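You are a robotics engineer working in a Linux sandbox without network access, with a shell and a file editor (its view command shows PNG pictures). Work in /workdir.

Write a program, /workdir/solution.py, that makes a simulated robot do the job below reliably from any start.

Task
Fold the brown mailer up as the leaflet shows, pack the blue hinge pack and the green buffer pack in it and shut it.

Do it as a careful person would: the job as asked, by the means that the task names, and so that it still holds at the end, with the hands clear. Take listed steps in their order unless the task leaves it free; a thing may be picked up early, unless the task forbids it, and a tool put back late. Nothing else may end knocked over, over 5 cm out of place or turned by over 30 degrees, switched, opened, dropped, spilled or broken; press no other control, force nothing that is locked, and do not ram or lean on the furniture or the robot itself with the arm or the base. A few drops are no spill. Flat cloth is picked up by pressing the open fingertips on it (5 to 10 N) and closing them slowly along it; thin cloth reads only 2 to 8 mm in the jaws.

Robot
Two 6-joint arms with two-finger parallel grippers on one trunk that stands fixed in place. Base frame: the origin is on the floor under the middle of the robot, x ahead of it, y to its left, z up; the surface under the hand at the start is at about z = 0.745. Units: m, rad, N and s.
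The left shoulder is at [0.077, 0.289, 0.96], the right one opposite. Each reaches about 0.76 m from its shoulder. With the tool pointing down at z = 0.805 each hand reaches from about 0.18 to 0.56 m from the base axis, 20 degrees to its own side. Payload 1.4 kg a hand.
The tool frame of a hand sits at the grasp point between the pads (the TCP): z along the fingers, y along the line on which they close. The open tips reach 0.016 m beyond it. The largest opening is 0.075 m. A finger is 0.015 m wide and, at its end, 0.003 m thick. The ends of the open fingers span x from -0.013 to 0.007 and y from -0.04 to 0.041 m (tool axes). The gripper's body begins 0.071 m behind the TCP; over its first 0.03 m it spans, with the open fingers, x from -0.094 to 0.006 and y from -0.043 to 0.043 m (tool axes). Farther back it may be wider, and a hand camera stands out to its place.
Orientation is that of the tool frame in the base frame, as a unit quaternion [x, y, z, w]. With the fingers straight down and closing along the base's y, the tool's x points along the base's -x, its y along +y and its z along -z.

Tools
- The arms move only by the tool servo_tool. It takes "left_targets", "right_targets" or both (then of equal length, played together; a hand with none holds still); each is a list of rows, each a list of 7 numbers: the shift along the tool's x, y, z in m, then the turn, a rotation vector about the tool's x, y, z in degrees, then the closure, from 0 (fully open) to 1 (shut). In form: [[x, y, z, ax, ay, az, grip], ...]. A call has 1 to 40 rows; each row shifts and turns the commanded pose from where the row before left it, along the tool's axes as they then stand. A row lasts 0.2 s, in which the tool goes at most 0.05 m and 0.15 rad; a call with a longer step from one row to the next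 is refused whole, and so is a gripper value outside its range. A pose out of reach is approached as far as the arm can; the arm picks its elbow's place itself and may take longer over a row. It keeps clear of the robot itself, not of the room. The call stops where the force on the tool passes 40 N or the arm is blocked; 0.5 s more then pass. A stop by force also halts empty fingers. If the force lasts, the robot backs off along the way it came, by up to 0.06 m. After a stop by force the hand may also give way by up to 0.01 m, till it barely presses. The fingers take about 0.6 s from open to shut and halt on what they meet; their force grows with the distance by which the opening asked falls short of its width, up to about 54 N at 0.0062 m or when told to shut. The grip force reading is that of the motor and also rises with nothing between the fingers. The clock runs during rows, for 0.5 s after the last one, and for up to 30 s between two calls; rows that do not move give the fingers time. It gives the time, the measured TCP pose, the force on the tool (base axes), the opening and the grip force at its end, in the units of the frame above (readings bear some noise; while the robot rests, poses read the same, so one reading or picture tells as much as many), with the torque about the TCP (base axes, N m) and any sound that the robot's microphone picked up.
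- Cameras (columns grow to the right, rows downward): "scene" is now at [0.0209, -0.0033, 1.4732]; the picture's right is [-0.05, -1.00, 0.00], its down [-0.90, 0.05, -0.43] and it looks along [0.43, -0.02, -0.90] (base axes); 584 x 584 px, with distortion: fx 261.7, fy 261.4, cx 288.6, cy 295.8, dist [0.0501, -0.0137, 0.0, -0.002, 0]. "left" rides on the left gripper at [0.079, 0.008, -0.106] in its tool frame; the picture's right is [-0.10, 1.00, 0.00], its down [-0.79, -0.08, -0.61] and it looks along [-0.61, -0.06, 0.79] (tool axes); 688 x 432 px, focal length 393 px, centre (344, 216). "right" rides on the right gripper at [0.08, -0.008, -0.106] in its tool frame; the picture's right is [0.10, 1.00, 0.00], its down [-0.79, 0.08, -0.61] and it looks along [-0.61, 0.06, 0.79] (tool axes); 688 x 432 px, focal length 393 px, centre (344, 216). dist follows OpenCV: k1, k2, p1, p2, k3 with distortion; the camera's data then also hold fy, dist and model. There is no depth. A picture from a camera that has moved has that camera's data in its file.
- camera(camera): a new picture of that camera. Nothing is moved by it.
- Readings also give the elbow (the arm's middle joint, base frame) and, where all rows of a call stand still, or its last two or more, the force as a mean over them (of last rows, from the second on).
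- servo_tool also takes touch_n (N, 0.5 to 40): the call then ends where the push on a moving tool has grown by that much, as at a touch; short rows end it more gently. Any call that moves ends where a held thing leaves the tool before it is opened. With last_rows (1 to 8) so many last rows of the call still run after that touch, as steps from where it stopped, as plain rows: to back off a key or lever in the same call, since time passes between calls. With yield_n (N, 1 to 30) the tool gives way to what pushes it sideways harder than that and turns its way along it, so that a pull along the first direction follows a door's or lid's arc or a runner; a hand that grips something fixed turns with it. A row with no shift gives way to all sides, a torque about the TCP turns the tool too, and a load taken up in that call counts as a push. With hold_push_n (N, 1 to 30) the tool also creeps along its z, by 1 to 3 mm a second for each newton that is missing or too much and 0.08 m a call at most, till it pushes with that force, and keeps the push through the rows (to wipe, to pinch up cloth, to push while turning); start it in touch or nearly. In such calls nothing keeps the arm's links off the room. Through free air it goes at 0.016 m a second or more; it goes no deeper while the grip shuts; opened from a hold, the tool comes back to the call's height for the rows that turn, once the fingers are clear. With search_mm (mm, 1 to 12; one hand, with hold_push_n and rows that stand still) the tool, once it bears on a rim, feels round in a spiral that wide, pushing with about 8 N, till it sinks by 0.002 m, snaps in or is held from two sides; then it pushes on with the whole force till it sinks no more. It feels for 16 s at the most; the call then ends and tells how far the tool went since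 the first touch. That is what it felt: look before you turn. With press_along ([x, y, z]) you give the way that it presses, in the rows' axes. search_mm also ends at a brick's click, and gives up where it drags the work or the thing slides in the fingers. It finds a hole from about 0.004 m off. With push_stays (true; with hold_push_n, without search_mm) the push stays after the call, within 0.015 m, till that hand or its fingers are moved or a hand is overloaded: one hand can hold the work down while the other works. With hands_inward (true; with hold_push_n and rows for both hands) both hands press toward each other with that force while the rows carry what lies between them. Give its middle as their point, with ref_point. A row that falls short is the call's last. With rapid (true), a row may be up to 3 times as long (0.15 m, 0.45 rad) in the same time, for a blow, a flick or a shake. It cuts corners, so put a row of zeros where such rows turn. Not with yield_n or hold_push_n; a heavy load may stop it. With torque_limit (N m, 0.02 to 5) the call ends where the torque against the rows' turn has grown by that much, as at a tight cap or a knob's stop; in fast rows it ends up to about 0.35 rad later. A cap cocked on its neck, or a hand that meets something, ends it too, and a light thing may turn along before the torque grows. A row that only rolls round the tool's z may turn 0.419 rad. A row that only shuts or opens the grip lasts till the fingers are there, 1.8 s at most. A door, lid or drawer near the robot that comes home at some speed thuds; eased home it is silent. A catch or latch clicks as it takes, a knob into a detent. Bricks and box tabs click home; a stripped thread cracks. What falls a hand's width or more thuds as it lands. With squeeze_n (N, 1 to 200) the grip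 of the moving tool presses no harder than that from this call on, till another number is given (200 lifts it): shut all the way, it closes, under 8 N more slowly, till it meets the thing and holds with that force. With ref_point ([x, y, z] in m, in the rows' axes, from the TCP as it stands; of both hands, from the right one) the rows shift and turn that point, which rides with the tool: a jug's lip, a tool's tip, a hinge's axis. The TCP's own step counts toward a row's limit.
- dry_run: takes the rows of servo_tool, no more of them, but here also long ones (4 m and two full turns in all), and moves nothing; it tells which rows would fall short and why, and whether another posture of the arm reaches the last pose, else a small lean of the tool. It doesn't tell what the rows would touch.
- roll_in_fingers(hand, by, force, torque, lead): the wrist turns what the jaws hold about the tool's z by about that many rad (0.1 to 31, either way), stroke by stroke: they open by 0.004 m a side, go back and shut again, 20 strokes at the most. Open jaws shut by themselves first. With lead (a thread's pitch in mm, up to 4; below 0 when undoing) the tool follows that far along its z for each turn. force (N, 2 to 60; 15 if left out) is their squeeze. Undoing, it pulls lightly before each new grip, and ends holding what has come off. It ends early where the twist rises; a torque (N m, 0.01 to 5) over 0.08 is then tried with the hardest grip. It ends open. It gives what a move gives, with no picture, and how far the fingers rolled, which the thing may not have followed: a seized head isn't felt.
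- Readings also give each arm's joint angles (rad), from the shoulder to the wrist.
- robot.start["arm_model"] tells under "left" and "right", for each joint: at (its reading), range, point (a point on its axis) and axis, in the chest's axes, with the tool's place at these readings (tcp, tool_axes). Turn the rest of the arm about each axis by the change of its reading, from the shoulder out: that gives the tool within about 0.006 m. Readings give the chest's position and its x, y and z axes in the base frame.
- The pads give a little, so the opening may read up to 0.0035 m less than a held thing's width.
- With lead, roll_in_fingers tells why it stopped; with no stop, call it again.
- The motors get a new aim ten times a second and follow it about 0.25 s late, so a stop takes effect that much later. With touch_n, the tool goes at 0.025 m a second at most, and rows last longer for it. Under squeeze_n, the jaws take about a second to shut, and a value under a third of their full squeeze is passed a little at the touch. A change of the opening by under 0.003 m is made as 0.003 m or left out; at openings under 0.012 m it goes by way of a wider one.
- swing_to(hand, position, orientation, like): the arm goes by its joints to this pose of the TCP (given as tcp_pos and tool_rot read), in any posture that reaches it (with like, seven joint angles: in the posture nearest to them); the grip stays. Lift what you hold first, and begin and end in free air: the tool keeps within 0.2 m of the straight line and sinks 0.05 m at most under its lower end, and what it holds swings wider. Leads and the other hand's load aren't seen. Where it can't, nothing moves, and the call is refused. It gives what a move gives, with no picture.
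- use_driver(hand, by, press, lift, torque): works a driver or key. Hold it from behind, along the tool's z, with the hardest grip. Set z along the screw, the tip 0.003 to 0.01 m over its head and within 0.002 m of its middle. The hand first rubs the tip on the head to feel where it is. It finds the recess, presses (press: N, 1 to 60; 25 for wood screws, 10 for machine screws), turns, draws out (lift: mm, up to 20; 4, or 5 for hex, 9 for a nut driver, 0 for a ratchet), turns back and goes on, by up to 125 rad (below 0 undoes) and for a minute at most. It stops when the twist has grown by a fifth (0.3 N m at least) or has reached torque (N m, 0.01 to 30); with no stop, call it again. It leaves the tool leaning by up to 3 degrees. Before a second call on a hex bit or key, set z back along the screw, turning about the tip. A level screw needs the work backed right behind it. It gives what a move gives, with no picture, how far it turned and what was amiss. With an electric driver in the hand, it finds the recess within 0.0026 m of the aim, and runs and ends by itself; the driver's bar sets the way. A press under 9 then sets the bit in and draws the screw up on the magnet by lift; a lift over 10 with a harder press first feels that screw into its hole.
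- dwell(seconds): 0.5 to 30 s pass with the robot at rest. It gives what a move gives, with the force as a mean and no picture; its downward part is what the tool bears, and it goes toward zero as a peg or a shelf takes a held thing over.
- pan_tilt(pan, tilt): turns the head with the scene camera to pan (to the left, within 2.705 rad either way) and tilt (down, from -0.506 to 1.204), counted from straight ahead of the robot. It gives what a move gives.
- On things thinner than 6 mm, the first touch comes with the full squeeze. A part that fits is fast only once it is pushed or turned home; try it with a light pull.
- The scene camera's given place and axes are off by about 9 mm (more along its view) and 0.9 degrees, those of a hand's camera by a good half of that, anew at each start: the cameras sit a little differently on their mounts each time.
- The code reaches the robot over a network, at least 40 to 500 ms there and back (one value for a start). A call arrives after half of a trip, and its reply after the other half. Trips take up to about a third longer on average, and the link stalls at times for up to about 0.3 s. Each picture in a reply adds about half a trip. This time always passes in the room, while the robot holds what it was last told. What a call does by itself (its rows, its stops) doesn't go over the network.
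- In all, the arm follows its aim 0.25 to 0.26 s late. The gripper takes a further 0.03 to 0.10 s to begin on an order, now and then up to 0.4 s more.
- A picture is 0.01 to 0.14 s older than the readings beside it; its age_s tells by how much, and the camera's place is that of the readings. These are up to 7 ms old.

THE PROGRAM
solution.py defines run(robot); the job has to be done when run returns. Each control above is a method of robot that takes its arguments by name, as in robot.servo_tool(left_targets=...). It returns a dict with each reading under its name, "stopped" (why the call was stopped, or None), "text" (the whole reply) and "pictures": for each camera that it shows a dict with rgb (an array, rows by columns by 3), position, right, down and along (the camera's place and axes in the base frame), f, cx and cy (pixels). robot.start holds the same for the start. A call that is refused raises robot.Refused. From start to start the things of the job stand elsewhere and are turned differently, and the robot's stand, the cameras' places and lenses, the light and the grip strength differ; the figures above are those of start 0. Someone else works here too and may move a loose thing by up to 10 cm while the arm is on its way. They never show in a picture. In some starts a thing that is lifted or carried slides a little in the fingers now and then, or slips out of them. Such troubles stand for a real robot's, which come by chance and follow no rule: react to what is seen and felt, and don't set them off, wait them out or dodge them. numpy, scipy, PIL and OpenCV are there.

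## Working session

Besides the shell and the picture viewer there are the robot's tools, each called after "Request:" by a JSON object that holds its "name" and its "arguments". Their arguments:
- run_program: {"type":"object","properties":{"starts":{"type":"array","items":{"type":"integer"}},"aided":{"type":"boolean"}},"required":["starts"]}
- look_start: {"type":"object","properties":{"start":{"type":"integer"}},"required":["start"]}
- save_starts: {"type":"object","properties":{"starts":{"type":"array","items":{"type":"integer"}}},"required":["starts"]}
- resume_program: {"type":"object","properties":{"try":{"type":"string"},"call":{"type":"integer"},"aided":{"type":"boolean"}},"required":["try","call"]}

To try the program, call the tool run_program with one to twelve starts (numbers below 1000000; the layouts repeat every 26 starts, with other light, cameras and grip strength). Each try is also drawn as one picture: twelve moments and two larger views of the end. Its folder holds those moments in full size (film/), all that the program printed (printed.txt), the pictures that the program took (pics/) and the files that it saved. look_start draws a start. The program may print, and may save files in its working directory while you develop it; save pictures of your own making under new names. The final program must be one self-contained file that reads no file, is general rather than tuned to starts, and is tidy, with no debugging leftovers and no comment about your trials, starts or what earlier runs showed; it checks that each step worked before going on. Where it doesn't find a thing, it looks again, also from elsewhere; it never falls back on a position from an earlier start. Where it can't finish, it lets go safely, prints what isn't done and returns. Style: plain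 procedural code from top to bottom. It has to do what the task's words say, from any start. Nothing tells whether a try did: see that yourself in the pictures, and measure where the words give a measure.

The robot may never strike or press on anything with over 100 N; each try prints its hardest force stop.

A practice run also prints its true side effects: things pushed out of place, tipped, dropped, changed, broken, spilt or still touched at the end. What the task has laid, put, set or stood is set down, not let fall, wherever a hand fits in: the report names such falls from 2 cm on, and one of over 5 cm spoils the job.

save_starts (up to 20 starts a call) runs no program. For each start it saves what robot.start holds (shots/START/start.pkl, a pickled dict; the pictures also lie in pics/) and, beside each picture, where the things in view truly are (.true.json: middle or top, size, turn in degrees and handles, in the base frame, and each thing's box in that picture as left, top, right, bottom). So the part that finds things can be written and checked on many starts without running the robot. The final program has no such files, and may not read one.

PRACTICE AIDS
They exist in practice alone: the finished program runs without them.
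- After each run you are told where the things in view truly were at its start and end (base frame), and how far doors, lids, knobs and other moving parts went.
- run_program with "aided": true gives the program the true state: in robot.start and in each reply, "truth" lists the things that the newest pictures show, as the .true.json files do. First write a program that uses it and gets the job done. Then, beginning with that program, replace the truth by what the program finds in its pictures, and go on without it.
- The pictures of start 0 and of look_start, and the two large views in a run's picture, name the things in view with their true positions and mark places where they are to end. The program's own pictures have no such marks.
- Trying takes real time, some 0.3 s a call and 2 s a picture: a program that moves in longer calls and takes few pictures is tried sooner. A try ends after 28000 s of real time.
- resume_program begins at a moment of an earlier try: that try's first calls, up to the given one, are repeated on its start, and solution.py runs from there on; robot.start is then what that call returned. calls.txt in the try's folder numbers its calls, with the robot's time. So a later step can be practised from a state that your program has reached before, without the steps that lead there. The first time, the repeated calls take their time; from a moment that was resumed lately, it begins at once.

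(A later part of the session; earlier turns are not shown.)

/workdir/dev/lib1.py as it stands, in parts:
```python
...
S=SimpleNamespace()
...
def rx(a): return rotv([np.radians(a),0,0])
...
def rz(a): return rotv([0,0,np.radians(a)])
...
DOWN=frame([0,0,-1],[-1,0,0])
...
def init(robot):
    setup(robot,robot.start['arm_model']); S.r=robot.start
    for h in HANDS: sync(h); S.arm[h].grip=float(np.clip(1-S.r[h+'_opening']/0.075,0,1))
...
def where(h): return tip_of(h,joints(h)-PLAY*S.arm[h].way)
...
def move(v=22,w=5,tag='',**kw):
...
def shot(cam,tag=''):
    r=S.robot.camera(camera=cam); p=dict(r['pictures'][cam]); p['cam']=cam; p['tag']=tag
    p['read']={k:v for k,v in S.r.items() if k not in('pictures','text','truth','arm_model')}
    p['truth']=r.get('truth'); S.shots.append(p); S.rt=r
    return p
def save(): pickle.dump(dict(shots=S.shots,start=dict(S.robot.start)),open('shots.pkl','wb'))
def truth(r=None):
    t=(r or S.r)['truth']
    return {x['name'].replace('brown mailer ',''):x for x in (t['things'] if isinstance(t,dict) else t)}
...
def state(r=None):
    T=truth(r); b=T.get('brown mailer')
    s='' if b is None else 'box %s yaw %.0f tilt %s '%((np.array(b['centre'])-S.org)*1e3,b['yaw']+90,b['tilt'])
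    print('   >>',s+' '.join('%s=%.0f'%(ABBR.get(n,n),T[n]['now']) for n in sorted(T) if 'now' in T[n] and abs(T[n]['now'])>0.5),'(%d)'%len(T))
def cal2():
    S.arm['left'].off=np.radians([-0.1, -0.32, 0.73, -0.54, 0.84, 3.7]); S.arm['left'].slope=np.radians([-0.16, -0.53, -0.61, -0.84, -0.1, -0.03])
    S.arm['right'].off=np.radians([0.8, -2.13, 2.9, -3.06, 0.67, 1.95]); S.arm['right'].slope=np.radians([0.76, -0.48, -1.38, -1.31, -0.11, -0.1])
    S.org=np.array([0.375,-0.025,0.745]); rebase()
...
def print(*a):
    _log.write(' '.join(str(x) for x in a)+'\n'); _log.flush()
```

```bash
cd /workdir; cat dev/fit0.py; cat dev/rect.py; cat dev/cal2.py; cat dev/e5.py; cat dev/kin.py; cat dev/mont.py
```

```text
import sys; sys.path.insert(0,'/workdir/dev')
from rect import *
from scipy.spatial.transform import Rotation as Rot
from scipy.ndimage import map_coordinates, gaussian_filter
HALF=[(-.134,.011),(-.134,.103),None,(-.132,.106),(-.130,.142),(-.117,.165),(-.074,.165),None,(-.068,.167),(-.068,.176),None,(-.064,.183),(-.0615,.248),(-.048,.248),None,(-.022,.248),(.022,.248),None,(.048,.248),(.0615,.248),(.064,.183),None,(.068,.176),(.068,.167),None,
 (.074,.165),(.117,.165),(.130,.142),(.1315,.115),None,(.141,.114),(.146,.122),(.160,.136),(.175,.146),(.187,.152),(.2,.155),(.238,.155),(.256,.099),None,(.265,.093),(.303,.093),(.315,.089),(.322,.081),(.324,.072),(.324,0),None,
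 (.0485,.1035),(.0215,.1035),None,(.0215,.099),(.0485,.099),None,(-.0215,.1035),(-.0485,.1035),None,(-.0485,.099),(-.0215,.099)]
def samples(HALF,step=0.004):
    P=[];N=[]
    for a,b in zip(HALF[:-1],HALF[1:]):
        if a is None or b is None: continue
        a=np.array(a);b=np.array(b);L=np.linalg.norm(b-a);n=max(1,int(L/step))
        if L<0.006: continue
        t=(b-a)/L
        for k in range(n):
            p=a+(b-a)*(k+.5)/n
            for s in (1,-1): P.append([p[0],s*p[1],0]);N.append([-t[1],s*t[0],0])
    return np.array(P),np.array(N)
CRE=[((x,-.1),(x,.1)) for x in (-.0665,.0665,.135)]+[((-.06,s*.1795),(.06,s*.1795)) for s in (1,-1)]+[((-.02,s*.108),(.02,s*.108)) for s in (1,-1)]+[((.15,s*.097),(.25,s*.097)) for s in (1,-1)]
def fit(p,c,HALF,pos=None,R=None,ranges=(40,30,20,12,8,5,4,3,3),crease=True):
    P,N=samples(HALF); kind=np.zeros(len(P))
    if crease:
        for a,b in CRE:
            a=np.array(a);b=np.array(b);n=int(np.linalg.norm(b-a)/0.004);t=(b-a)/np.linalg.norm(b-a)
            P=np.vstack([P,np.c_[a+np.outer((np.arange(n)+.5)/n,b-a),np.zeros(n)]]);N=np.vstack([N,np.tile([-t[1],t[0],0],(n,1))]);kind=np.r_[kind,np.ones(n)]
    P=P+[c[0],c[1],0.748]
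    im=p['rgb'].astype(float); F=gaussian_filter(im[...,0]-im[...,2],0.8); L=gaussian_filter(im.sum(2),2.0)
    pos=p['position'].copy() if pos is None else pos; R=np.column_stack([p['right'],p['down'],p['along']]) if R is None else R
    R=Rot.from_matrix(R).as_matrix(); H,W=F.shape
    for r in ranges:
        uv=project(p,P,pos,R); T=np.cross(N,[0,0,1]); t=project(p,P+T*1e-3,pos,R)-uv; n=np.c_[-t[:,1],t[:,0]]; n/=np.linalg.norm(n,axis=1)[:,None]
        o=np.sum((project(p,P+N*1e-3,pos,R)-uv)*n,1); n*=np.sign(o)[:,None]
        ok=(uv[:,0]>8)&(uv[:,0]<W-8)&(uv[:,1]>8)&(uv[:,1]<H-8)&(((P-pos)@R)[:,2]>0.03)
        s=np.arange(-r-8,r+8.01,0.5); X=uv[:,None,0]+n[:,None,0]*s;Y=uv[:,None,1]+n[:,None,1]*s
        f=map_coordinates(F,[Y,X],order=1,mode='nearest'); l=map_coordinates(L,[Y,X],order=1,mode='nearest')
        e=(f[:,14:-18]-f[:,18:-14])*(np.maximum(l[:,28:-4],l[:,32:])>150)*((l[:,:-32]>200)|(np.abs(np.abs(P[:,1:2]-c[1])-.101)<.004))
        cr=(l[:,:-32]+l[:,32:]-2*l[:,16:-16])*(np.minimum(f[:,:-32],f[:,32:])>30)
        e=np.where(kind[:,None]==0,e,cr)
        k=e.argmax(1); d=s[16:-16][k]; w=ok*(e.max(1)>10)*np.where(kind==0,1,(r<=8)*2.0)
        def res(x): return np.sum((project(p,P,pos+x[:3],Rot.from_rotvec(x[3:]).as_matrix()@R)-uv)*n,1)
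        J=np.column_stack([res(np.eye(6)[i]*1e-4)/1e-4 for i in range(6)]); x=np.zeros(6)
        for it in range(10):
            rr=d-J@x; ww=w/(1+(rr/max(0.7,r/5))**2)
            x=np.linalg.solve(J.T@(J*ww[:,None])+np.diag([1e4]*3+[400]*3),J.T@(ww*d))
        pos=pos+x[:3];R=Rot.from_rotvec(x[3:]).as_matrix()@R
    fit.info=J.T@(J*ww[:,None])
    return pos,R,(w>0).sum(),np.median(np.abs(rr[w>0]))
if __name__=='__main__':
    D=load('006'); c=[0.375,-0.025]; acc=[]
    for i,p in enumerate(D['shots'][1:]):
        pos,R,n,e=fit(p,c,HALF); R0=np.column_stack([p['right'],p['down'],p['along']])
        print(i+1,p['cam'],n,round(e,2),np.round((pos-p['position'])*1e3,1),np.round(np.degrees(Rot.from_matrix(R@R0.T).as_rotvec()),2))
        if n>80 and e<1.3:
            im=rect(p,c,res=0.0004,xr=(-.15,.34),yr=(-.27,.27),pos=pos,R=R).astype('float32'); im[im.sum(2)<170]=np.nan
            acc.append(im); acc.append(im[:,::-1])
    m=np.nanmedian(np.array([a[:,:700] for a in acc]),0); m=np.nan_to_num(m).astype('uint8')
    cv2.imwrite('/tmp/avg.png',m)
    m=cv2.resize(m,None,fx=2,fy=2,interpolation=cv2.INTER_CUBIC)
    for x in np.arange(-.15,.34,.01):
        v=int((.34-x)/.0002);cv2.line(m,(0,v),(1400,v),(255,255,255) if round(x*100)%5==0 else (150,100,100),1);cv2.putText(m,'%d'%round(x*1000),(0,v),0,.5,(0,255,255),1)
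    for y in np.arange(0,.27,.01):
        u=int((.27-y)/.0002);cv2.line(m,(u,0),(u,2500),(255,255,255) if round(y*100)%5==0 else (150,100,100),1)
        for v in (15,1240): cv2.putText(m,'%d'%round(y*1000),(u,v),0,.45,(0,255,255),1)
    cv2.imwrite('/tmp/m.png',m[:1225]);cv2.imwrite('/tmp/m2.png',m[1225:])
import numpy as np,cv2,pickle,glob
def load(run): return pickle.load(open(glob.glob(f'/workdir/runs/{run}*/shots.pkl')[0],'rb'))
def project(p,P,pos=None,R=None):
    pos=p['position'] if pos is None else pos
    R=np.column_stack([p['right'],p['down'],p['along']]) if R is None else R
    c=(P-pos)@R; x=c[...,0]/c[...,2]; y=c[...,1]/c[...,2]
    if 'dist' in p:
        k1,k2,p1,p2,k3=p['dist']; r2=x*x+y*y; d=1+k1*r2+k2*r2*r2+k3*r2**3
        x,y=x*d+2*p1*x*y+p2*(r2+2*x*x),y*d+p1*(r2+2*y*y)+2*p2*x*y
    return np.stack([p['f']*x+p['cx'],p.get('fy',p['f'])*y+p['cy']],-1)
def rect(p,c,res=0.001,xr=(-0.17,0.37),yr=(-0.3,0.3),z=0.748,pos=None,R=None):
    xs=np.arange(xr[1],xr[0],-res); ys=np.arange(yr[1],yr[0],-res)
    X,Y=np.meshgrid(xs,ys,indexing='ij')
    uv=project(p,np.stack([X+c[0],Y+c[1],X*0+z],-1),pos,R).astype('float32')
    return cv2.remap(p['rgb'][...,::-1].copy(),uv[...,0],uv[...,1],cv2.INTER_LINEAR)
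from cal1 import *
def run_model(h,S,feat):
    F=[feat(s) for s in S]; FK=[kin.fk(h,s['q']) for s in S]; x=np.zeros(12+F[0].shape[1])
    sig=np.r_[[.04]*6,[.004]*3,[.008]*3,[.02]*(len(x)-12)]
    for it in range(8):
        H=np.diag(1/sig**2); b=-x/sig**2; E=[]
        for s,f,(p0,R0) in zip(S,F,FK):
            J,p1,R1=kin.jac(h,s['q']+x[:6]+f@x[12:])
            cp=p1+R1@(R0.T@(s['cp']-p0)+x[6:9]); cR=R1@Rot.from_rotvec(x[9:12]).as_matrix()@R0.T@s['cR']
            e=np.r_[s['pos']-cp,Rot.from_matrix(s['R']@cR.T).as_rotvec()]
            sk=lambda v:np.array([[0,-v[2],v[1]],[v[2],0,-v[0]],[-v[1],v[0],0]])
            T=np.eye(6); T[:3,3:]=-sk(cp-p1); Jc=T@J
            A=np.c_[Jc,np.r_[R1,np.zeros((3,3))],np.r_[np.zeros((3,3)),R1],Jc@f]
            C=np.linalg.inv(s['info']+np.eye(6))*9+Jc@Jc.T*0.001**2+np.diag([2e-4**2]*3+[5e-4**2]*3)
            W=np.linalg.inv(C); W=W/(1+(e@W@e)/ (12 if it>1 else 1e9))
            H+=A.T@W@A; b+=A.T@W@e
            E.append(np.r_[(e[:3]+np.cross(e[3:],p1-cp))*1e3,np.degrees(e[3:]),np.degrees(np.linalg.solve(Jc.T@np.linalg.inv(C)@Jc,Jc.T@np.linalg.inv(C)@e))])
        x+=np.linalg.solve(H,b)
    return x,np.array(E)
if __name__=='__main__':
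  for run,c in (('011_start2',[.375,-.025]),('011_start7',[.425,.025])):
    for h,S in data(run,c).items():
        for s in S: s['g']=grav(h,s['q']); s['lag']=s['q']-s['qcmd']
        for name,feat in (('off',lambda s:np.zeros((6,0))),('dir',lambda s:np.diag(np.sign(s['dq']))),('lag',lambda s:np.diag(s['lag']/np.radians(.5))),('dir+g',lambda s:np.c_[np.diag(np.sign(s['dq'])),np.diag(s['g'])[:,1:]/3]),('dir+q',lambda s:np.c_[np.diag(np.sign(s['dq'])),np.diag(s['q']-S[0]['q'])]),('dir+sg',lambda s:np.c_[np.diag(np.sign(s['dq'])),np.diag(np.tanh(s['g']/.1))[:,1:]])):
            x,E=run_model(h,S,feat)
            print(run[4:],h,'%-7s'%name,'med',np.median(np.abs(E[:,:6]),0)*1.48,'| off',np.degrees(x[:6]),x[6:9]*1e3,np.degrees(x[9:12]),np.degrees(x[12:]))
def run(robot):
    init(robot); S.verbose=False
    S.org=np.array(truth()['brown mailer']['centre']); S.org[2]=0.745; rebase()
    def world(p): return (np.array(p)-S.org)*1e3
    move(left=(world([.28,.42,.90]),DOWN,0),right=(world([.28,-.42,.90]),DOWN,0))
    shot('scene'); rng=np.random.default_rng(1)
    for h,s in (('left',1),('right',-1)):
        a=S.arm[h]; k=0; shot(h,'open')
        move(**{h:[([0,s*150,120],DOWN,1)]*3})
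        while k<24:
            p=np.array([rng.uniform(-60,120),s*rng.uniform(-30,200),rng.uniform(40,130)])
            R=ry(rng.uniform(-35,10))@rx(-s*rng.uniform(-5,40))@rz(-s*rng.uniform(-20,100))@DOWN
            q,e=solve(h,p,R,a.q)
            if e>1e-4 or (q<a.lim[:,0]+.1).any() or (q>a.lim[:,1]-.1).any(): continue
            P,Rw,_=fk(h,q); cam=P+Rw@[.079,0,-.106]; wr=P+Rw@[-.044,0,-.17]
            look=Rw@[-.61,0,.79]; hit=(cam+look*(0.745-cam[2])/look[2]-S.org)*1e3
            if cam[0]<.22 or wr[0]<.25 or cam[2]<.85 or look[2]>-.5 or abs(hit[1])>190 or not -90<hit[0]<200: continue
            k+=1; q0=a.q.copy()
            for rep in range(2):
                if rep==0: 
                    move(**{h:(p+(a.aim[0]-p)*0.12,Rot.from_rotvec(0.12*logr(a.aim[1]@R.T)).as_matrix()@R)}); q0=a.q.copy()
                    move(**{h:(p,R)})
                elif k%3==0:
                    pp,RR=tip_of(h,a.q+np.sign(a.q-q0)*0.04); move(**{h:(pp,RR)}); q0=a.q.copy(); move(**{h:(p,R)})
                else: continue
                sh=shot(h); sh['qcmd']=a.q.copy(); sh['dq']=a.q-q0
                print(h,k,np.round(np.degrees(joints(h)-a.q),2).tolist(),np.sign(a.q-q0))
        move(**{h:[([0,s*200,140],DOWN),(world([.28,s*.42,.90]),DOWN)]})
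    save()
import numpy as np, pickle
from scipy.spatial.transform import Rotation as Rot
S=pickle.load(open('/workdir/shots/0/start.pkl','rb'))
AM=S['arm_model']; CH=np.array([0,0,0.96])
IDX=[0,1,3,4,5,6]
def fk(side,q,pts=False):
    m=AM[side]; R=np.eye(3); t=np.zeros(3); P=[];A=[]
    for i,qi in zip(IDX,q):
        a=np.array(m['axis'][i]); a/=np.linalg.norm(a); p=np.array(m['point'][i])
        P.append(R@p+t+CH); A.append(R@a)
        r=Rot.from_rotvec(a*(qi-m['at'][i])).as_matrix()
        t=R@(p-r@p)+t; R=R@r
    pos=R@np.array(m['tcp'])+t+CH; Rt=R@np.array(m['tool_axes']).T
    return (pos,Rt,np.array(P),np.array(A)) if pts else (pos,Rt)
def jac(side,q):
    p,R,P,A=fk(side,q,True)
    return np.vstack([np.cross(A,p-P).T,A.T]),p,R
def lim(side): return np.array([AM[side]['range'][i] for i in IDX])
def ik(side,p,R,q0=None):
    q=np.array([AM[side]['at'][i] for i in IDX]) if q0 is None else np.array(q0,float)
    L=lim(side)
    for it in range(80):
        J,pp,RR=jac(side,q)
        e=np.r_[p-pp,0.2*Rot.from_matrix(R@RR.T).as_rotvec()]
        if np.linalg.norm(e)<1e-4: break
        J[3:]*=0.2
        d=J.T@np.linalg.solve(J@J.T+1e-4*np.eye(6),e)
        d*=min(1,0.3/np.abs(d).max())
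        q=np.clip(q+d,L[:,0],L[:,1])
    return q,np.linalg.norm(e)
def frame(z,x):
    z=np.array(z,float);z/=np.linalg.norm(z);x=np.array(x,float);x=x-z*(x@z);x/=np.linalg.norm(x)
    return np.column_stack([x,np.cross(z,x),z])
import cv2,numpy as np,sys,glob,os
# usage: mont.py run [cols] [filter...]
run=sys.argv[1]
d=sorted(glob.glob(f'/workdir/runs/{run}*'))[-1] if run!='last' else sorted(glob.glob('/workdir/runs/*'))[-1]
cols=int(sys.argv[2]) if len(sys.argv)>2 else 2
fs=[f for f in sorted(glob.glob(d+'/pics/*.png')) if not os.path.basename(f).startswith('000')]
sel=sys.argv[3:]
if sel:
    if ':' in sel[0]:
        a,b=sel[0].split(':'); fs=fs[int(a) if a else None:int(b) if b else None]
    else: fs=[f for f in fs if any(s in os.path.basename(f) for s in sel)]
W=min(688,1500//cols);H=int(W*432/688)
I=[]
for f in fs:
    im=cv2.imread(f)
    if 'scene' in f:
        c=os.environ.get('CROP','140,350,125').split(','); y0,y1,x0=map(int,c); w=int((y1-y0)*688/432)
        im=im[y0:y1,x0:x0+w]
    im=cv2.resize(im,(W,H),interpolation=cv2.INTER_CUBIC if 'scene' in f else cv2.INTER_AREA)
    cv2.putText(im,os.path.basename(f)[:-4],(5,18),0,0.55,(0,255,255),2); I.append(im)
while len(I)%cols: I.append(I[0]*0)
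cv2.imwrite('/tmp/m.png',np.vstack([np.hstack(I[i:i+cols]) for i in range(0,len(I),cols)]))
print(d,len(fs))
```

View /workdir/start0/pics/000_scene.png

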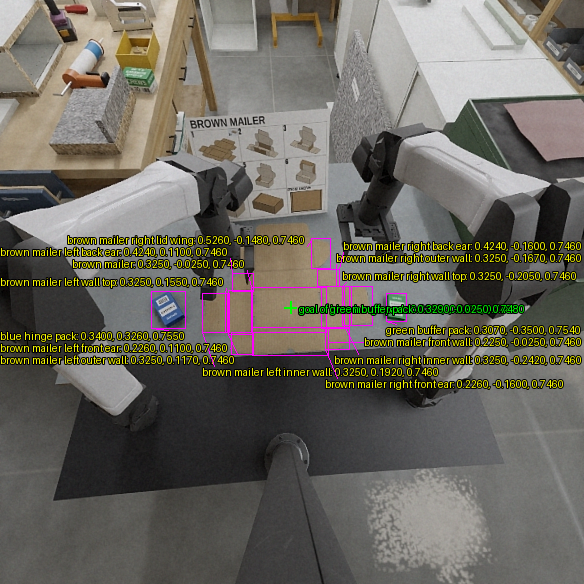

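```bash
cd /workdir; for d in runs/00[345]*; do echo $d; ls $d $d/pics | head -60; done; ls /tmp/*.png; cat runs/013_start2/log.txt | head -60; cat shots/0/pics/000_scene.true.json | head -c 5000
```

```text
runs/003_start0
runs/003_start0:
calls.txt
film
film.png
pics
printed.txt
solution.py

runs/003_start0/pics:
000_left.json
000_left.png
000_right.json
000_right.png
000_scene.json
000_scene.png
002_scene.json
002_scene.png
011_left.json
011_left.png
013_left.json
013_left.png
015_left.json
015_left.png
018_left.json
018_left.png
021_left.json
021_left.png
022_scene.json
022_scene.png
runs/004_start0
runs/004_start0:
calls.txt
film
film.png
pics
printed.txt
solution.py

runs/004_start0/pics:
000_left.json
000_left.png
000_right.json
000_right.png
000_scene.json
000_scene.png
006_left.json
006_left.png
008_left.json
008_left.png
011_left.json
011_left.png
013_left.json
013_left.png
016_left.json
016_left.png
018_left.json
018_left.png
020_left.json
020_left.png
021_right.json
021_right.png
024_right.json
024_right.png
runs/005_start0
runs/005_start0:
calls.txt
film
film.png
pics
printed.txt
solution.py

runs/005_start0/pics:
000_left.json
000_left.png
000_right.json
000_right.png
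000_scene.json
000_scene.png
006_left.json
006_left.png
008_left.json
008_left.png
011_left.json
011_left.png
013_left.json
013_left.png
015_left.json
015_left.png
018_left.json
018_left.png
020_left.json
020_left.png
022_left.json
022_left.png
/tmp/avg.png
/tmp/l.png
/tmp/m.png
/tmp/m1.png
/tmp/m2.png
 t=2 l at [-98.8 249.8 151. ] err [ 1.2 -0.2  1. ] [ 0.2 -0.6  0.1] F [0.9, 0.0, 0.0] op 75.1
 t=2 r at [   0.1 -250.9  149. ] err [ 0.1 -0.9 -1. ] [-0.1  0.2 -0.1] F [-1.7, -0.4, 0.2] op 0.0
 t=6 r at [-41.9 -29.6  14.2] err [-1.9  0.4 -0.8] [-0.2  0.2  0.2] F [-0.9, -0.7, 0.1] op 0.0
 t=8 r at [-41.3 -26.8   5.6] err [-1.3  3.2 21.6] [ 2.4  1.4 -0.3] F [-1.3, -6.5, 13.4] op 0.0
o22 14 z0 0.7 pushed [-93.2 165.   -1.3] [-0.1, 4.9, 3.4]
   >> box [1. 4. 1.] yaw 0 tilt 0  (16)
    up [-92.  154.7  32.8] [-1.3, 3.2, -0.8]
   >> box [1. 4. 1.] yaw 0 tilt 0 lfe=33 (16)
   >> box [1. 4. 1.] yaw 0 tilt 0 lfe=12 (16)
   >> box [1. 4. 1.] yaw 0 tilt 0 lfe=9 (16)
o22 28 z0 -0.1 pushed [-93.  161.   -2.6] [-0.2, 8.0, 5.0]
   >> box [1. 5. 1.] yaw 0 tilt 0 lfe=9 (16)
    up [-93.8 146.2  28.1] [0.6, 2.0, -0.3]
   >> box [1. 5. 1.] yaw 0 tilt 0 lfe=43 (16)
   >> box [1. 5. 1.] yaw 0 tilt 0 lfe=20 (16)
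   >> box [1. 5. 1.] yaw 0 tilt 0 lfe=15 (16)
o45 28 z0 0.1 pushed [-93.6 142.4   0.6] [-1.6, 5.9, 6.2]
   >> box [1. 5. 1.] yaw 0 tilt 0 lfe=20 (16)
    up [-93.  132.   30.7] [0.8, 0.4, -2.7]
   >> box [1. 5. 1.] yaw 0 tilt 0 lfe=49 (16)
   >> box [1. 5. 1.] yaw 0 tilt 0 lfe=22 (16)
   >> box [1. 6. 1.] yaw 0 tilt 0 lfe=15 (16)
o8 28 z0 -0.1 pushed [-92.9 162.   -2.2] [0.1, 6.4, 2.1]
   >> box [1. 6. 1.] yaw 0 tilt 0 lfe=15 (16)
    up [-92.1 140.8  32.5] [1.6, 1.5, -0.5]
   >> box [1. 6. 1.] yaw 0 tilt 0 lfe=52 (16)
   >> box [1. 6. 1.] yaw 0 tilt 0 lfe=23 (16)
   >> box [1. 6. 1.] yaw 0 tilt 0 lfe=15 (16)
c0 28 z0 -0.4 pushed [-94.6 169.4   0.2] [-0.3, 8.5, 2.4]
   >> box [1. 6. 1.] yaw 0 tilt 0 lfe=14 (16)
    up [-93.4 147.3  34.9] [1.3, 4.8, 2.1]
   >> box [1. 6. 1.] yaw 0 tilt 0 lfe=52 (16)
   >> box [1. 6. 1.] yaw 0 tilt 0 lfe=24 (16)
   >> box [1. 6. 1.] yaw 0 tilt 0 lfe=16 (16)
c30 28 z0 -0.3 pushed [-91.8 158.8  -0.4] [0.1, 17.4, 16.0]
   >> box [1. 6. 1.] yaw 1 tilt 0 lfe=16 (16)
    up [-91.2 138.2  30. ] [1.0, 1.6, -0.5]
   >> box [2. 5. 1.] yaw 1 tilt 0 lfe=51 (16)
   >> box [2. 5. 1.] yaw 1 tilt 0 lfe=23 (16)
   >> box [2. 6. 1.] yaw 1 tilt 0 lfe=15 (16)
c55 28 z0 0.2 pushed [-93.9 136.7   2.8] [0.5, 0.5, -1.2]
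   >> box [2. 6. 1.] yaw 1 tilt 0 lfe=27 (16)
    up [-94.7 131.5  31.2] [1.1, 0.8, -2.1]
   >> box [2. 6. 1.] yaw 1 tilt 0 lfe=50 (16)
   >> box [2. 6. 1.] yaw 1 tilt 0 lfe=22 (16)
   >> box [2. 6. 1.] yaw 1 tilt 0 lfe=15 (16)
s20 28 z0 2.0 pushed [-94.9 174.2   1.3] [-0.5, 10.0, 6.8]
   >> box [2. 6. 1.] yaw 1 tilt 0 lfe=10 (16)
    up [-93.2 154.8  35.5] [1.3, 4.4, 2.2]
   >> box [2. 6. 1.] yaw 1 tilt 0 lfe=47 (16)
   >> box [2. 6. 1.] yaw 1 tilt 0 lfe=22 (16)
   >> box [2. 6. 1.] yaw 1 tilt 0 lfe=16 (16)
s40 28 z0 3.2 pushed [-93.7 166.4   2.5] [-4.8, 19.0, 25.9]
   >> box [3. 5. 1.] yaw 1 tilt 0 F=1 lfe=12 (16)
    up [-92.3 154.6  29.1] [0.5, 8.0, 2.6]
   >> box [3. 5. 1.] yaw 1 tilt 0 lfe=39 (16)
   >> box [3. 5. 1.] yaw 1 tilt 0 lfe=22 (16)
   >> box [3. 5. 1.] yaw 1 tilt 0 lfe=16 (16)
{"time_s": 0.0, "things": [{"name": "brown mailer", "centre": [0.325, -0.025, 0.746], "size": [0.216, 0.133, 0.003], "yaw": -90.0, "tilt": 0, "foot_top_z": [0.745, 0.748], "box": [251, 287, 326, 332]}, {"name": "blue hinge pack", "centre": [0.34, 0.326, 0.755], "size": [0.055, 0.095, 0.021], "yaw": 123.0, "tilt": 0, "foot_top_z": [0.745, 0.766], "box": [151, 291, 185, 328]}, {"name": "brown mailer inside", "top": [0.329, -0.025, 0.748], "size": [0.172, 0.106], "yaw": -90.0}, {"name": "green buffer pack", "centre": [0.307, -0.35, 0.754], "size": [0.05, 0.075, 0.019], "yaw": -103.0, "tilt": 0, "foot_top_z": [0.745, 0.764], "box": [386, 293, 406, 321]}, {"name": "brown mailer left outer wall", "centre": [0.325, 0.117, 0.746], "moves": "turns", "axis": [1.0, 0.0, 0.0], "pivot": [0.325, 0.083, 0.746], "now": 0.0, "shut_open": [90.0, 0.0], "box": [228, 290, 252, 334]}, {"name": "brown mailer right wall top", "centre": [0.325, -0.205, 0.746], "moves": "turns", "axis": [-1.0, 0.0, 0.0], "pivot":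 [0.325, -0.201, 0.746], "now": 0.0, "shut_open": [90.0, 0.0], "box": [342, 286, 351, 325]}, {"name": "brown mailer left wall top", "centre": [0.325, 0.155, 0.746], "moves": "turns", "axis": [1.0, 0.0, 0.0], "pivot": [0.325, 0.151, 0.746], "now": 0.0, "shut_open": [90.0, 0.0], "box": [225, 293, 229, 332]}, {"name": "brown mailer right outer wall", "centre": [0.325, -0.167, 0.746], "moves": "turns", "axis": [-1.0, 0.0, 0.0], "pivot": [0.325, -0.133, 0.746], "now": 0.0, "shut_open": [90.0, 0.0], "box": [321, 286, 349, 328]}, {"name": "brown mailer right inner wall", "centre": [0.325, -0.242, 0.746], "handles": [[0.325, -0.267, 0.746]], "moves": "turns", "axis": [-1.0, 0.0, 0.0], "pivot": [0.325, -0.208, 0.746], "now": 0.0, "shut_open": [90.0, 0.0], "box": [344, 286, 372, 325]}, {"name": "brown mailer right back ear", "centre": [0.424, -0.16, 0.746], "handles": [[0.42, -0.184, 0.746]], "moves": "turns", "axis": [-1.0, 0.0, 0.0], "pivot": [0.426, -0.13, 0.746], "now": 0.0, "shut_open": [90.0, 0.0], "box": [317, 269, 339, 286]}, {"name": "brown mailer left inner wall", "centre": [0.325, 0.192, 0.746], "handles": [[0.325, 0.217, 0.746]], "moves": "turns", "axis": [1.0, 0.0, 0.0], "pivot": [0.325, 0.158, 0.746], "now": 0.0, "shut_open": [90.0, 0.0], "box": [202, 293, 227, 332]}, {"name": "brown mailer left front ear", "centre": [0.226, 0.11, 0.746], "handles": [[0.23, 0.134, 0.746]], "moves": "turns", "axis": [1.0, 0.0, 0.0], "pivot": [0.224, 0.08, 0.746], "now": -0.0, "shut_open": [90.0, 0.0], "box": [231, 332, 253, 354]}, {"name": "brown mailer left back ear", "centre": [0.424, 0.11, 0.746], "handles": [[0.42, 0.134, 0.746]], "moves": "turns", "axis": [1.0, 0.0, 0.0], "pivot": [0.426, 0.08, 0.746], "now": 0.0, "shut_open": [90.0, 0.0], "box": [232, 273, 253, 291]}, {"name": "brown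 mailer right front ear", "centre": [0.226, -0.16, 0.746], "handles": [[0.23, -0.184, 0.746]], "moves": "turns", "axis": [-1.0, 0.0, 0.0], "pivot": [0.224, -0.13, 0.746], "now": -0.0, "shut_open": [90.0, 0.0], "box": [325, 327, 349, 349]}, {"name": "brown mailer front wall", "centre": [0.225, -0.025, 0.746], "moves": "turns", "axis": [0.0, 1.0, 0.0], "pivot": [0.259, -0.025, 0.746], "now": 0.0, "shut_open": [90.0, 0.0], "box": [252, 327, 328, 355]}, {"name": "brown mailer right lid wing", "centre": [0.526, -0.148, 0.746], "handles": [[0.539, -0.173, 0.746]], "moves": "turns", "axis": [-1.0, 0.0, 0.0], "pivot": [0.523, -0.122, 0.746], "now": 0.0, "shut_open": [90.0, 0.0], "box": [311, 238, 330, 268]}]}
```

```bash
cd /workdir; python3 dev/mont.py 003 2; cp /tmp/m.png /tmp/a.png; python3 dev/mont.py 004 2; cp /tmp/m.png /tmp/b.png;  python3 dev/mont.py 005 2; cp /tmp/m.png /tmp/c.png
```

```text
/workdir/runs/003_start0 7
/workdir/runs/004_start0 9
/workdir/runs/005_start0 8
```

View /tmp/a.png

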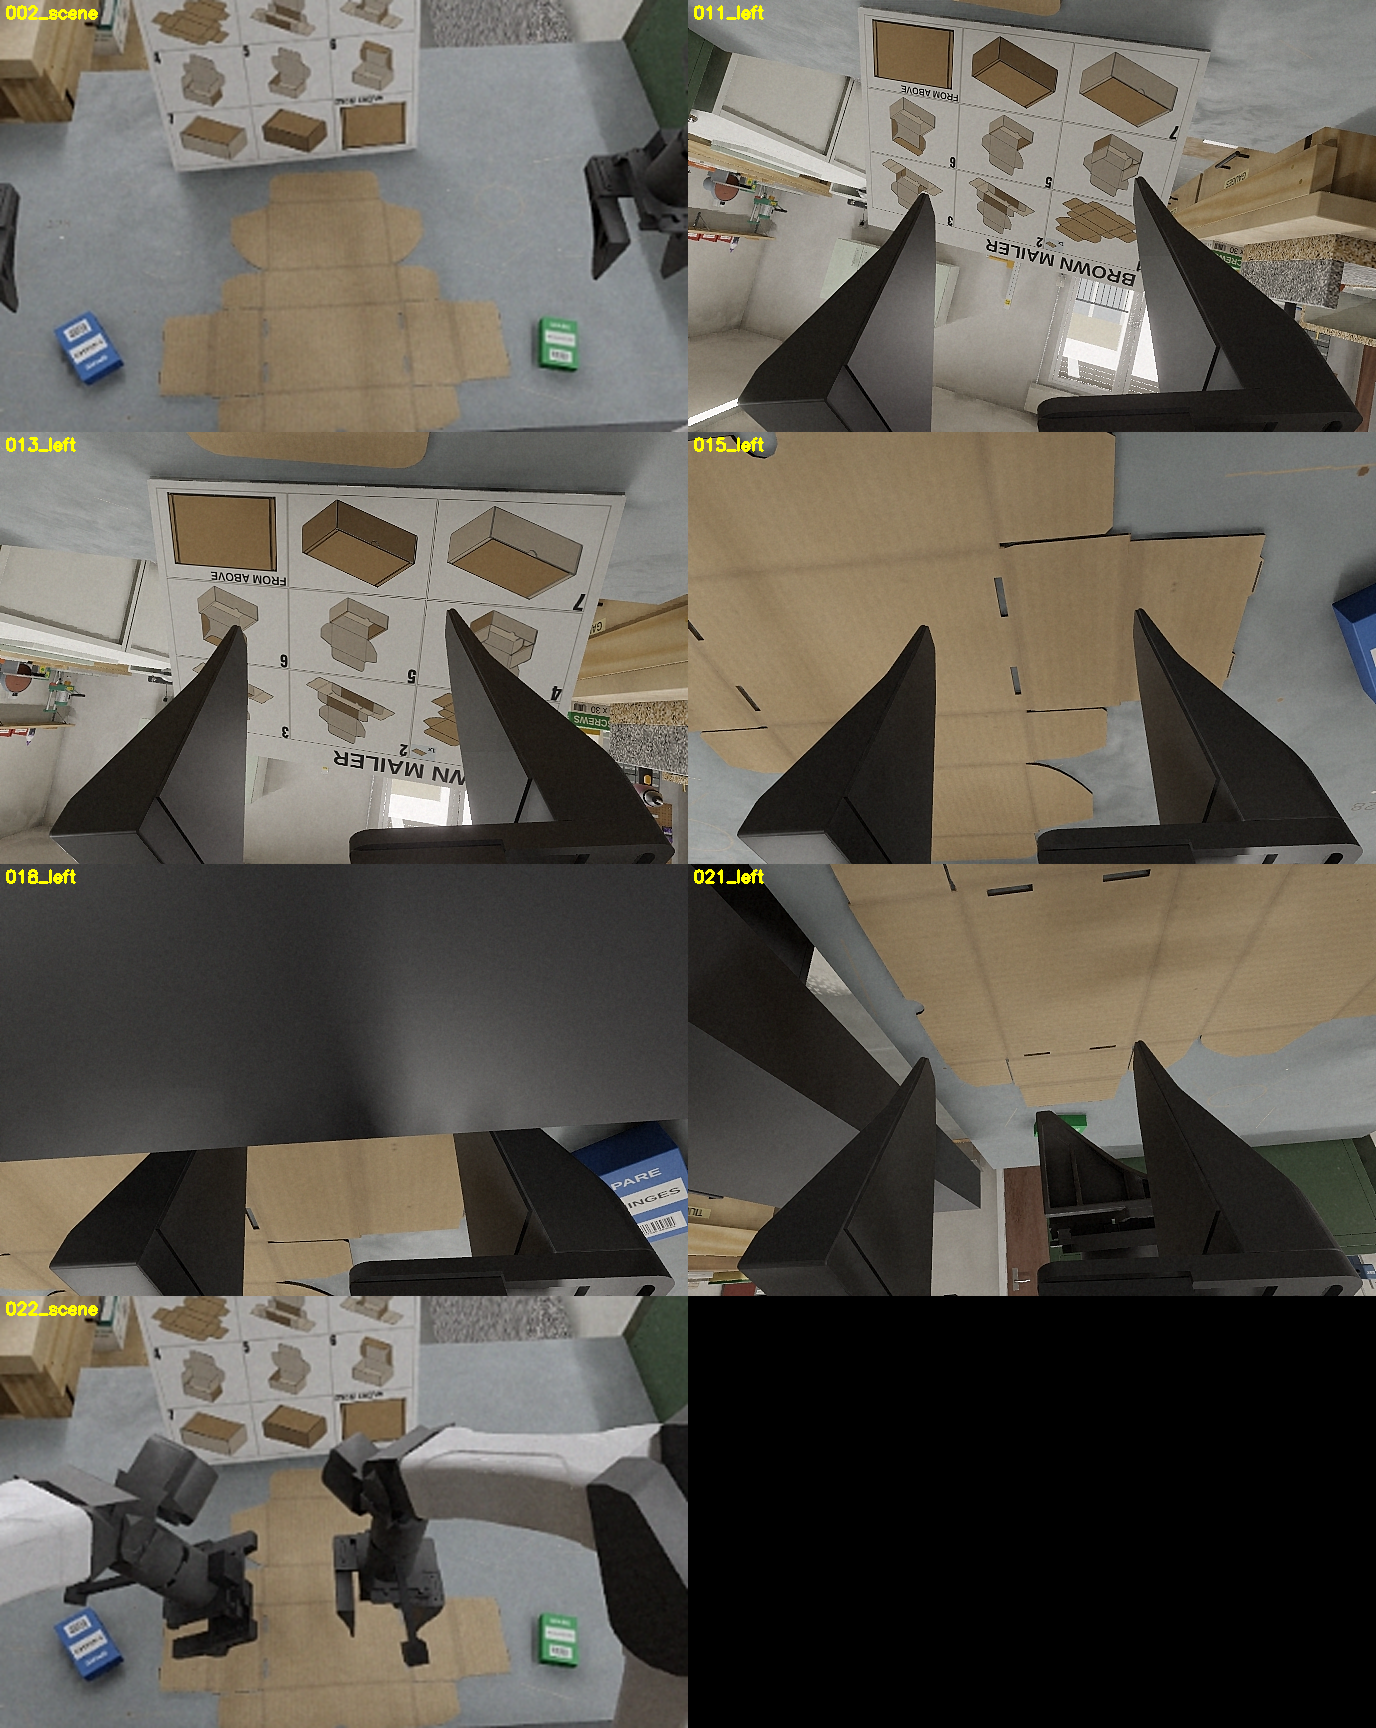

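View /tmp/b.png

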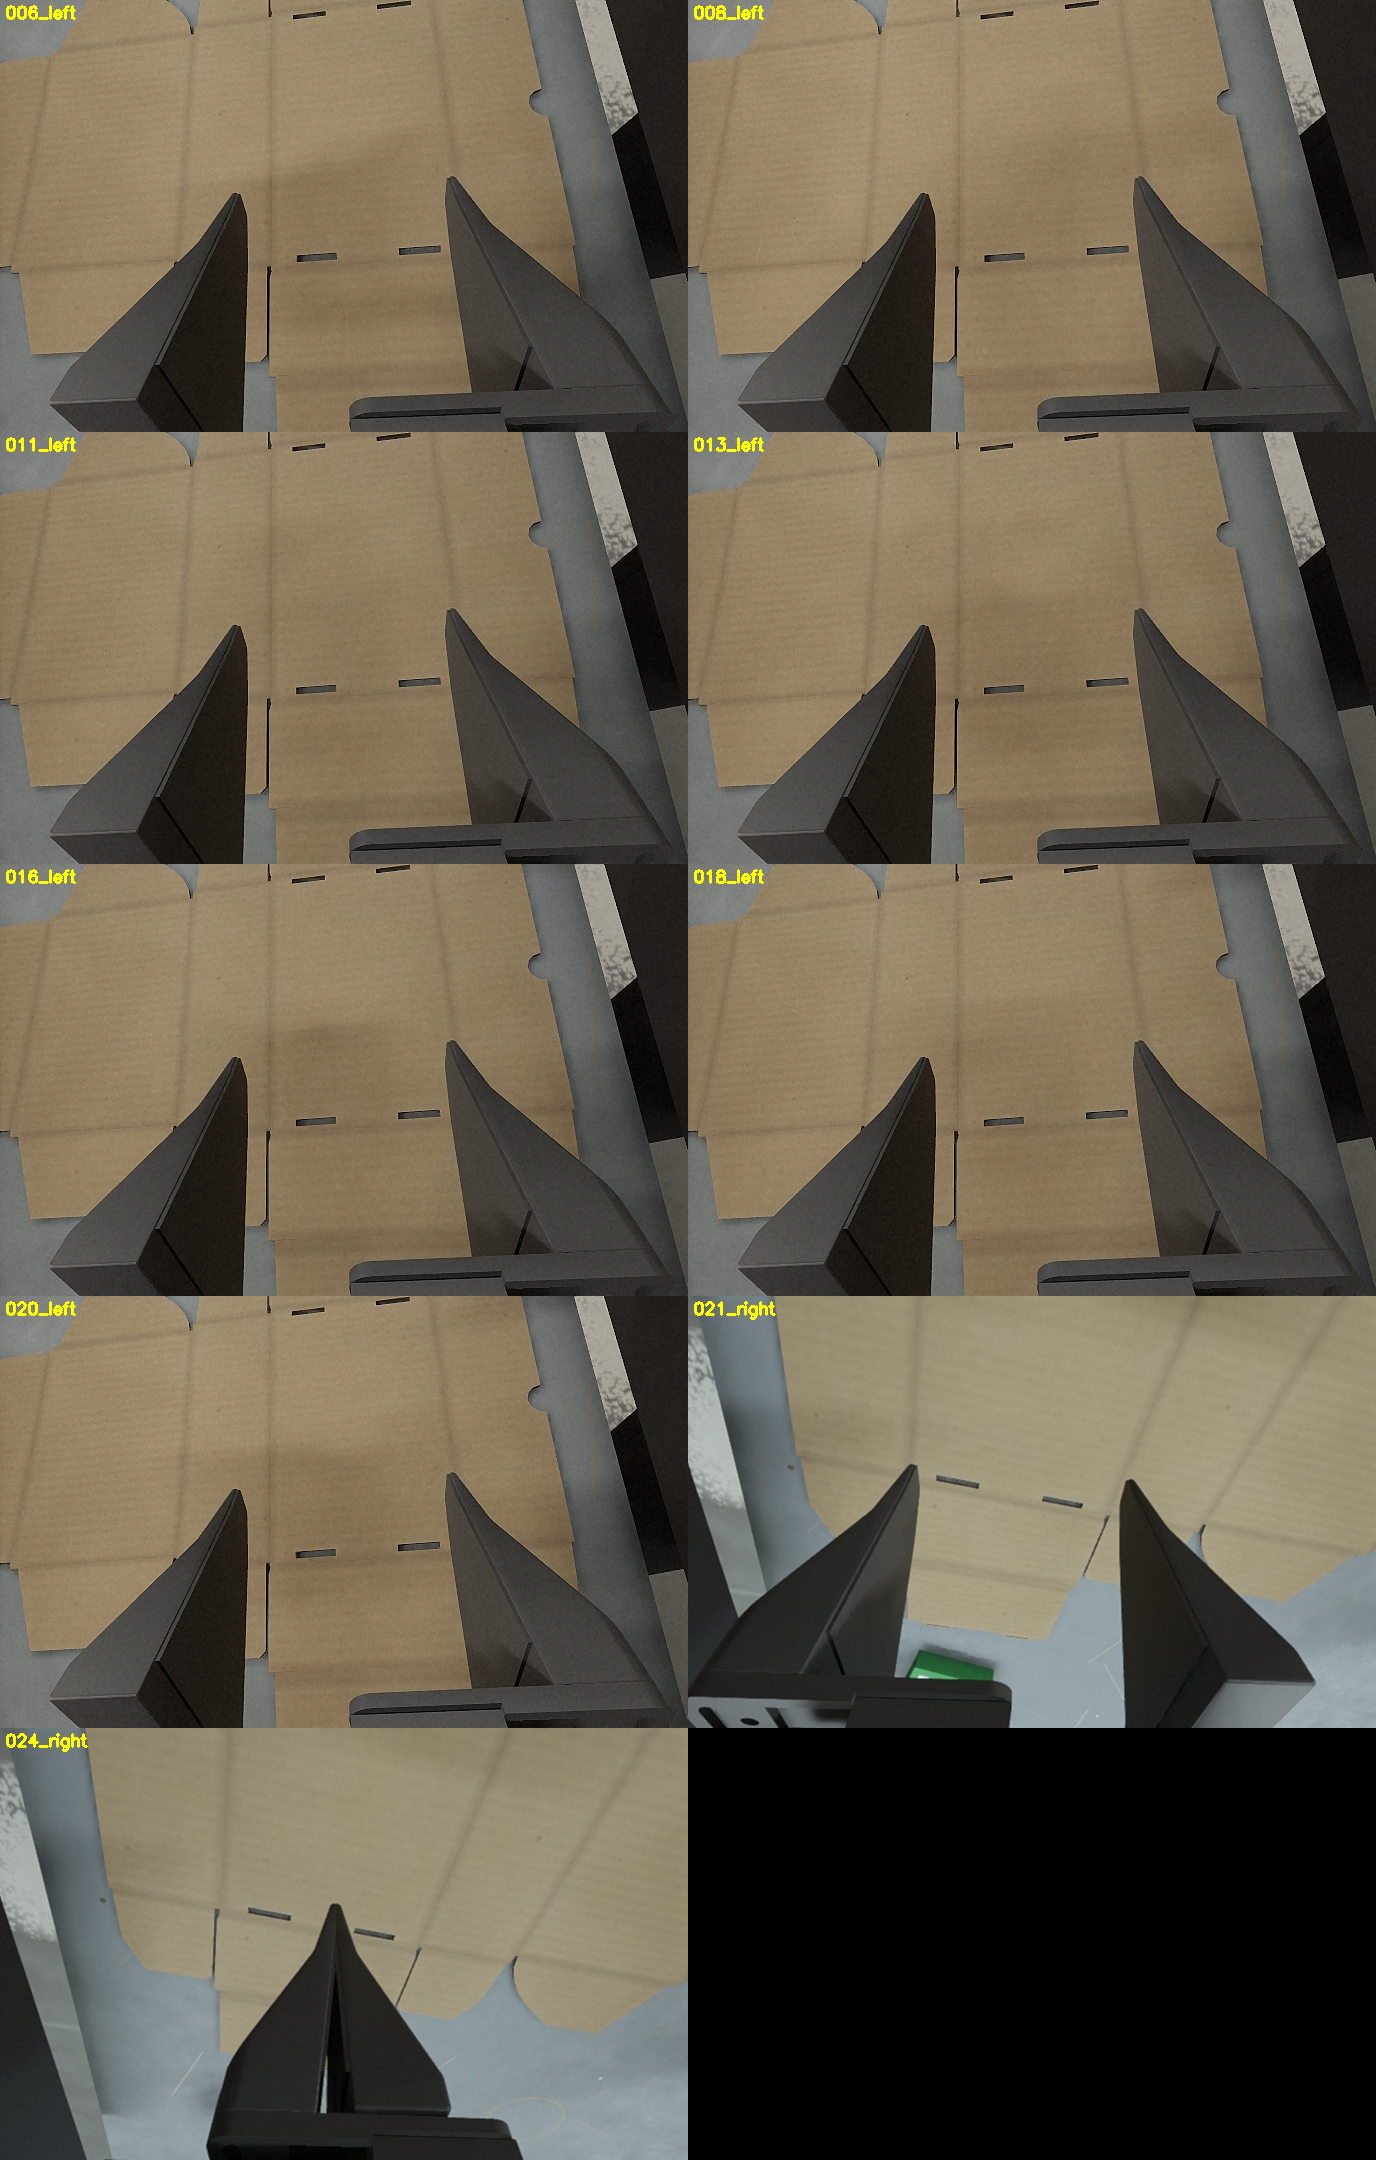

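```bash
cd /workdir; cat > dev/e6.py <<'EOF'
def ang(n): return truth()[n]['now']
def run(robot):
    init(robot); cal2()
    move(left=([-100,250,150],DOWN,0),right=([0,-250,150],DOWN,1))
    shot('scene')
    RR=rx(25)@rz(0)@DOWN
    move(right=[([-40,-30,60],RR),([-40,-30,15],RR)])
    move(right=([-40,-30,-16],RR),v=5)
    S.verbose=False
    RL=rx(-22)@DOWN; grip=0; over=14; dt=8
    f=RL[:,1]*37.5*(1 if RL[2,1]>0 else -1)*(1-grip)
    e=(truth()['brown mailer']['centre'][1]-S.org[1])*1e3
    P=lambda y,z:np.array([-95,y+e,z])+f
    move(left=[(P(176,50),RL,grip),(P(176,10),RL)])
    z=10
    while True:
        z-=2; move(left=(P(176,z),RL),v=2)
        if where('left')[0][2]-S.arm['left'].aim[0][2]>1.2 and S.r['left_ft_force'][2]>2 or z<-8: break
    z0=where('left')[0][2]-f[2]
    move(left=[(P(176,z0+1),RL),(P(165-over,z0+0.5),RL)],v=3)
    r=60-over
    move(left=[(P(105+r*np.cos(np.radians(a)),z0+(r+over*0.7)*np.sin(np.radians(a))),RL) for a in np.arange(dt,41,dt)],v=20)
    state()
    move(left=(P(176,60),RL),v=10); state()
    f=0*f; RL=rx(-50)@DOWN
    move(left=[(P(190,60),RL,1),(P(185,3),RL)])
    A=lambda a,r=42:(P(105+r*np.cos(np.radians(a))+4*np.sin(np.radians(a)),1.5+max(1,r*np.sin(np.radians(a))-4*np.cos(np.radians(a)))),RL)
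    move(left=A(0),v=8); state()
    for top,hold in ((60,0),(60,5),(90,0),(90,0),(90,10),(110,0),(125,0),(140,0),(140,5),(160,0),(175,0),(175,5)):
        move(left=[A(a) for a in np.linspace(0,top,int(top/12)+1)])
        a1=ang('left front ear'); F=S.r['left_ft_force']; err=where('left')[0]-S.arm['left'].aim[0]
        if hold: S.r=robot.dwell(seconds=hold)
        a2=ang('left front ear')
        move(left=[A(a) for a in np.linspace(top,0,int(top/12)+1)])
        a3=ang('left front ear'); S.r=robot.dwell(seconds=10)
        print(top,hold,'at',a1,a2,F,err,'free',a3,ang('left front ear')); state()
    shot('scene'); shot('left')
    save()
EOF
cat dev/lib1.py dev/e6.py > solution.py
```

```text
(no output)
```

Request:
{"name": "run_program", "arguments": {"starts": [2], "aided": true}}

```text
start 2: the program ran to its end; ended at 245 s after 58 calls; force stops 0; side effects: spares mailer is still touched; picture: runs/014_start2/film.png
truly, at the start (base frame, m): brown mailer middle [0.375, -0.025, 0.746], turned -90.0 degrees; blue hinge pack middle [0.44, 0.312, 0.755], turned 83.0 degrees; brown mailer inside top [0.379, -0.025, 0.748], turned -90.0 degrees; green buffer pack middle [0.389, -0.379, 0.754], turned -79.0 degrees; brown mailer left front ear middle [0.276, 0.11, 0.746], turned to -0.0 degrees (shut 90.0, open 0.0); brown mailer right front ear middle [0.276, -0.16, 0.746], turned to -0.0 degrees (shut 90.0, open 0.0); brown mailer front wall middle [0.275, -0.025, 0.746], turned to 0.0 degrees (shut 90.0, open 0.0); brown mailer left outer wall middle [0.375, 0.117, 0.746], turned to 0.0 degrees (shut 90.0, open 0.0); brown mailer right outer wall middle [0.375, -0.167, 0.746], turned to 0.0 degrees (shut 90.0, open 0.0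); brown mailer right wall top middle [0.375, -0.205, 0.746], turned to 0.0 degrees (shut 90.0, open 0.0); brown mailer left wall top middle [0.375, 0.155, 0.746], turned to 0.0 degrees (shut 90.0, open 0.0); brown mailer right inner wall middle [0.375, -0.242, 0.746], turned to 0.0 degrees (shut 90.0, open 0.0); brown mailer left inner wall middle [0.375, 0.192, 0.746], turned to 0.0 degrees (shut 90.0, open 0.0); brown mailer right back ear middle [0.474, -0.16, 0.746], turned to 0.0 degrees (shut 90.0, open 0.0); brown mailer left back ear middle [0.474, 0.11, 0.746], turned to 0.0 degrees (shut 90.0, open 0.0); brown mailer back wall middle [0.476, -0.025, 0.746], turned to -0.0 degrees (shut 90.0, open 0.0)
truly, at the end (base frame, m): brown mailer middle [0.376, -0.018, 0.746], turned -90.0 degrees; blue hinge pack middle [0.44, 0.312, 0.755], turned 83.0 degrees; brown mailer inside top [0.38, -0.018, 0.748], turned -90.0 degrees; green buffer pack middle [0.389, -0.379, 0.754], turned -79.0 degrees; brown mailer left front ear middle [0.278, 0.081, 0.776], turned to 101.9 degrees (shut 90.0, open 0.0); brown mailer front wall middle [0.276, -0.018, 0.746], turned to 0.0 degrees (shut 90.0, open 0.0); brown mailer left outer wall middle [0.377, 0.125, 0.746], turned to 0.0 degrees (shut 90.0, open 0.0); brown mailer left wall top middle [0.377, 0.162, 0.747], turned to -0.0 degrees (shut 90.0, open 0.0); brown mailer left inner wall middle [0.377, 0.199, 0.747], turned to 0.0 degrees (shut 90.0, open 0.0); brown mailer right outer wall middle [0.376, -0.16, 0.746], turned to 0.0 degrees (shut 90.0, open 0.0); brown mailer right front ear middle [0.277, -0.153, 0.746], turned to 0.0 degrees (shut 90.0, open 0.0); brown mailer back wall middle [0.477, -0.018,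 0.746], turned to -0.0 degrees (shut 90.0, open 0.0); brown mailer right wall top middle [0.376, -0.198, 0.747], turned to -0.0 degrees (shut 90.0, open 0.0); brown mailer right back ear middle [0.475, -0.153, 0.746], turned to 0.0 degrees (shut 90.0, open 0.0); brown mailer right inner wall middle [0.375, -0.235, 0.747], turned to 0.0 degrees (shut 90.0, open 0.0); brown mailer left back ear middle [0.476, 0.117, 0.747], turned to -0.0 degrees (shut 90.0, open 0.0)
truly, parts that move: brown mailer left front ear turns from 90 (shut) to 0 (open) degrees: -0 at the start, -0 to 170.9 on the way, 101.9 at the end; brown mailer right front ear turns from 90 (shut) to 0 (open) degrees: -0 at the start, -0 to -0 on the way, 0 at the end; brown mailer front wall turns from 90 (shut) to 0 (open) degrees: 0 at the start, 0 to 0.3 on the way, 0 at the end; brown mailer left outer wall turns from 90 (shut) to 0 (open) degrees: 0 at the start, 0 to 0 on the way, 0 at the end; brown mailer right outer wall turns from 90 (shut) to 0 (open) degrees: 0 at the start, 0 to 0 on the way, 0 at the end; brown mailer right wall top turns from 90 (shut) to 0 (open) degrees: 0 at the start, 0 to 0 on the way, -0 at the end; brown mailer left wall top turns from 90 (shut) to 0 (open) degrees: 0 at the start, 0 to 0 on the way, -0 at the end; brown mailer right inner wall turns from 90 (shut) to 0 (open) degrees: 0 at the start, 0 to 0 on the way, 0 at the end
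```

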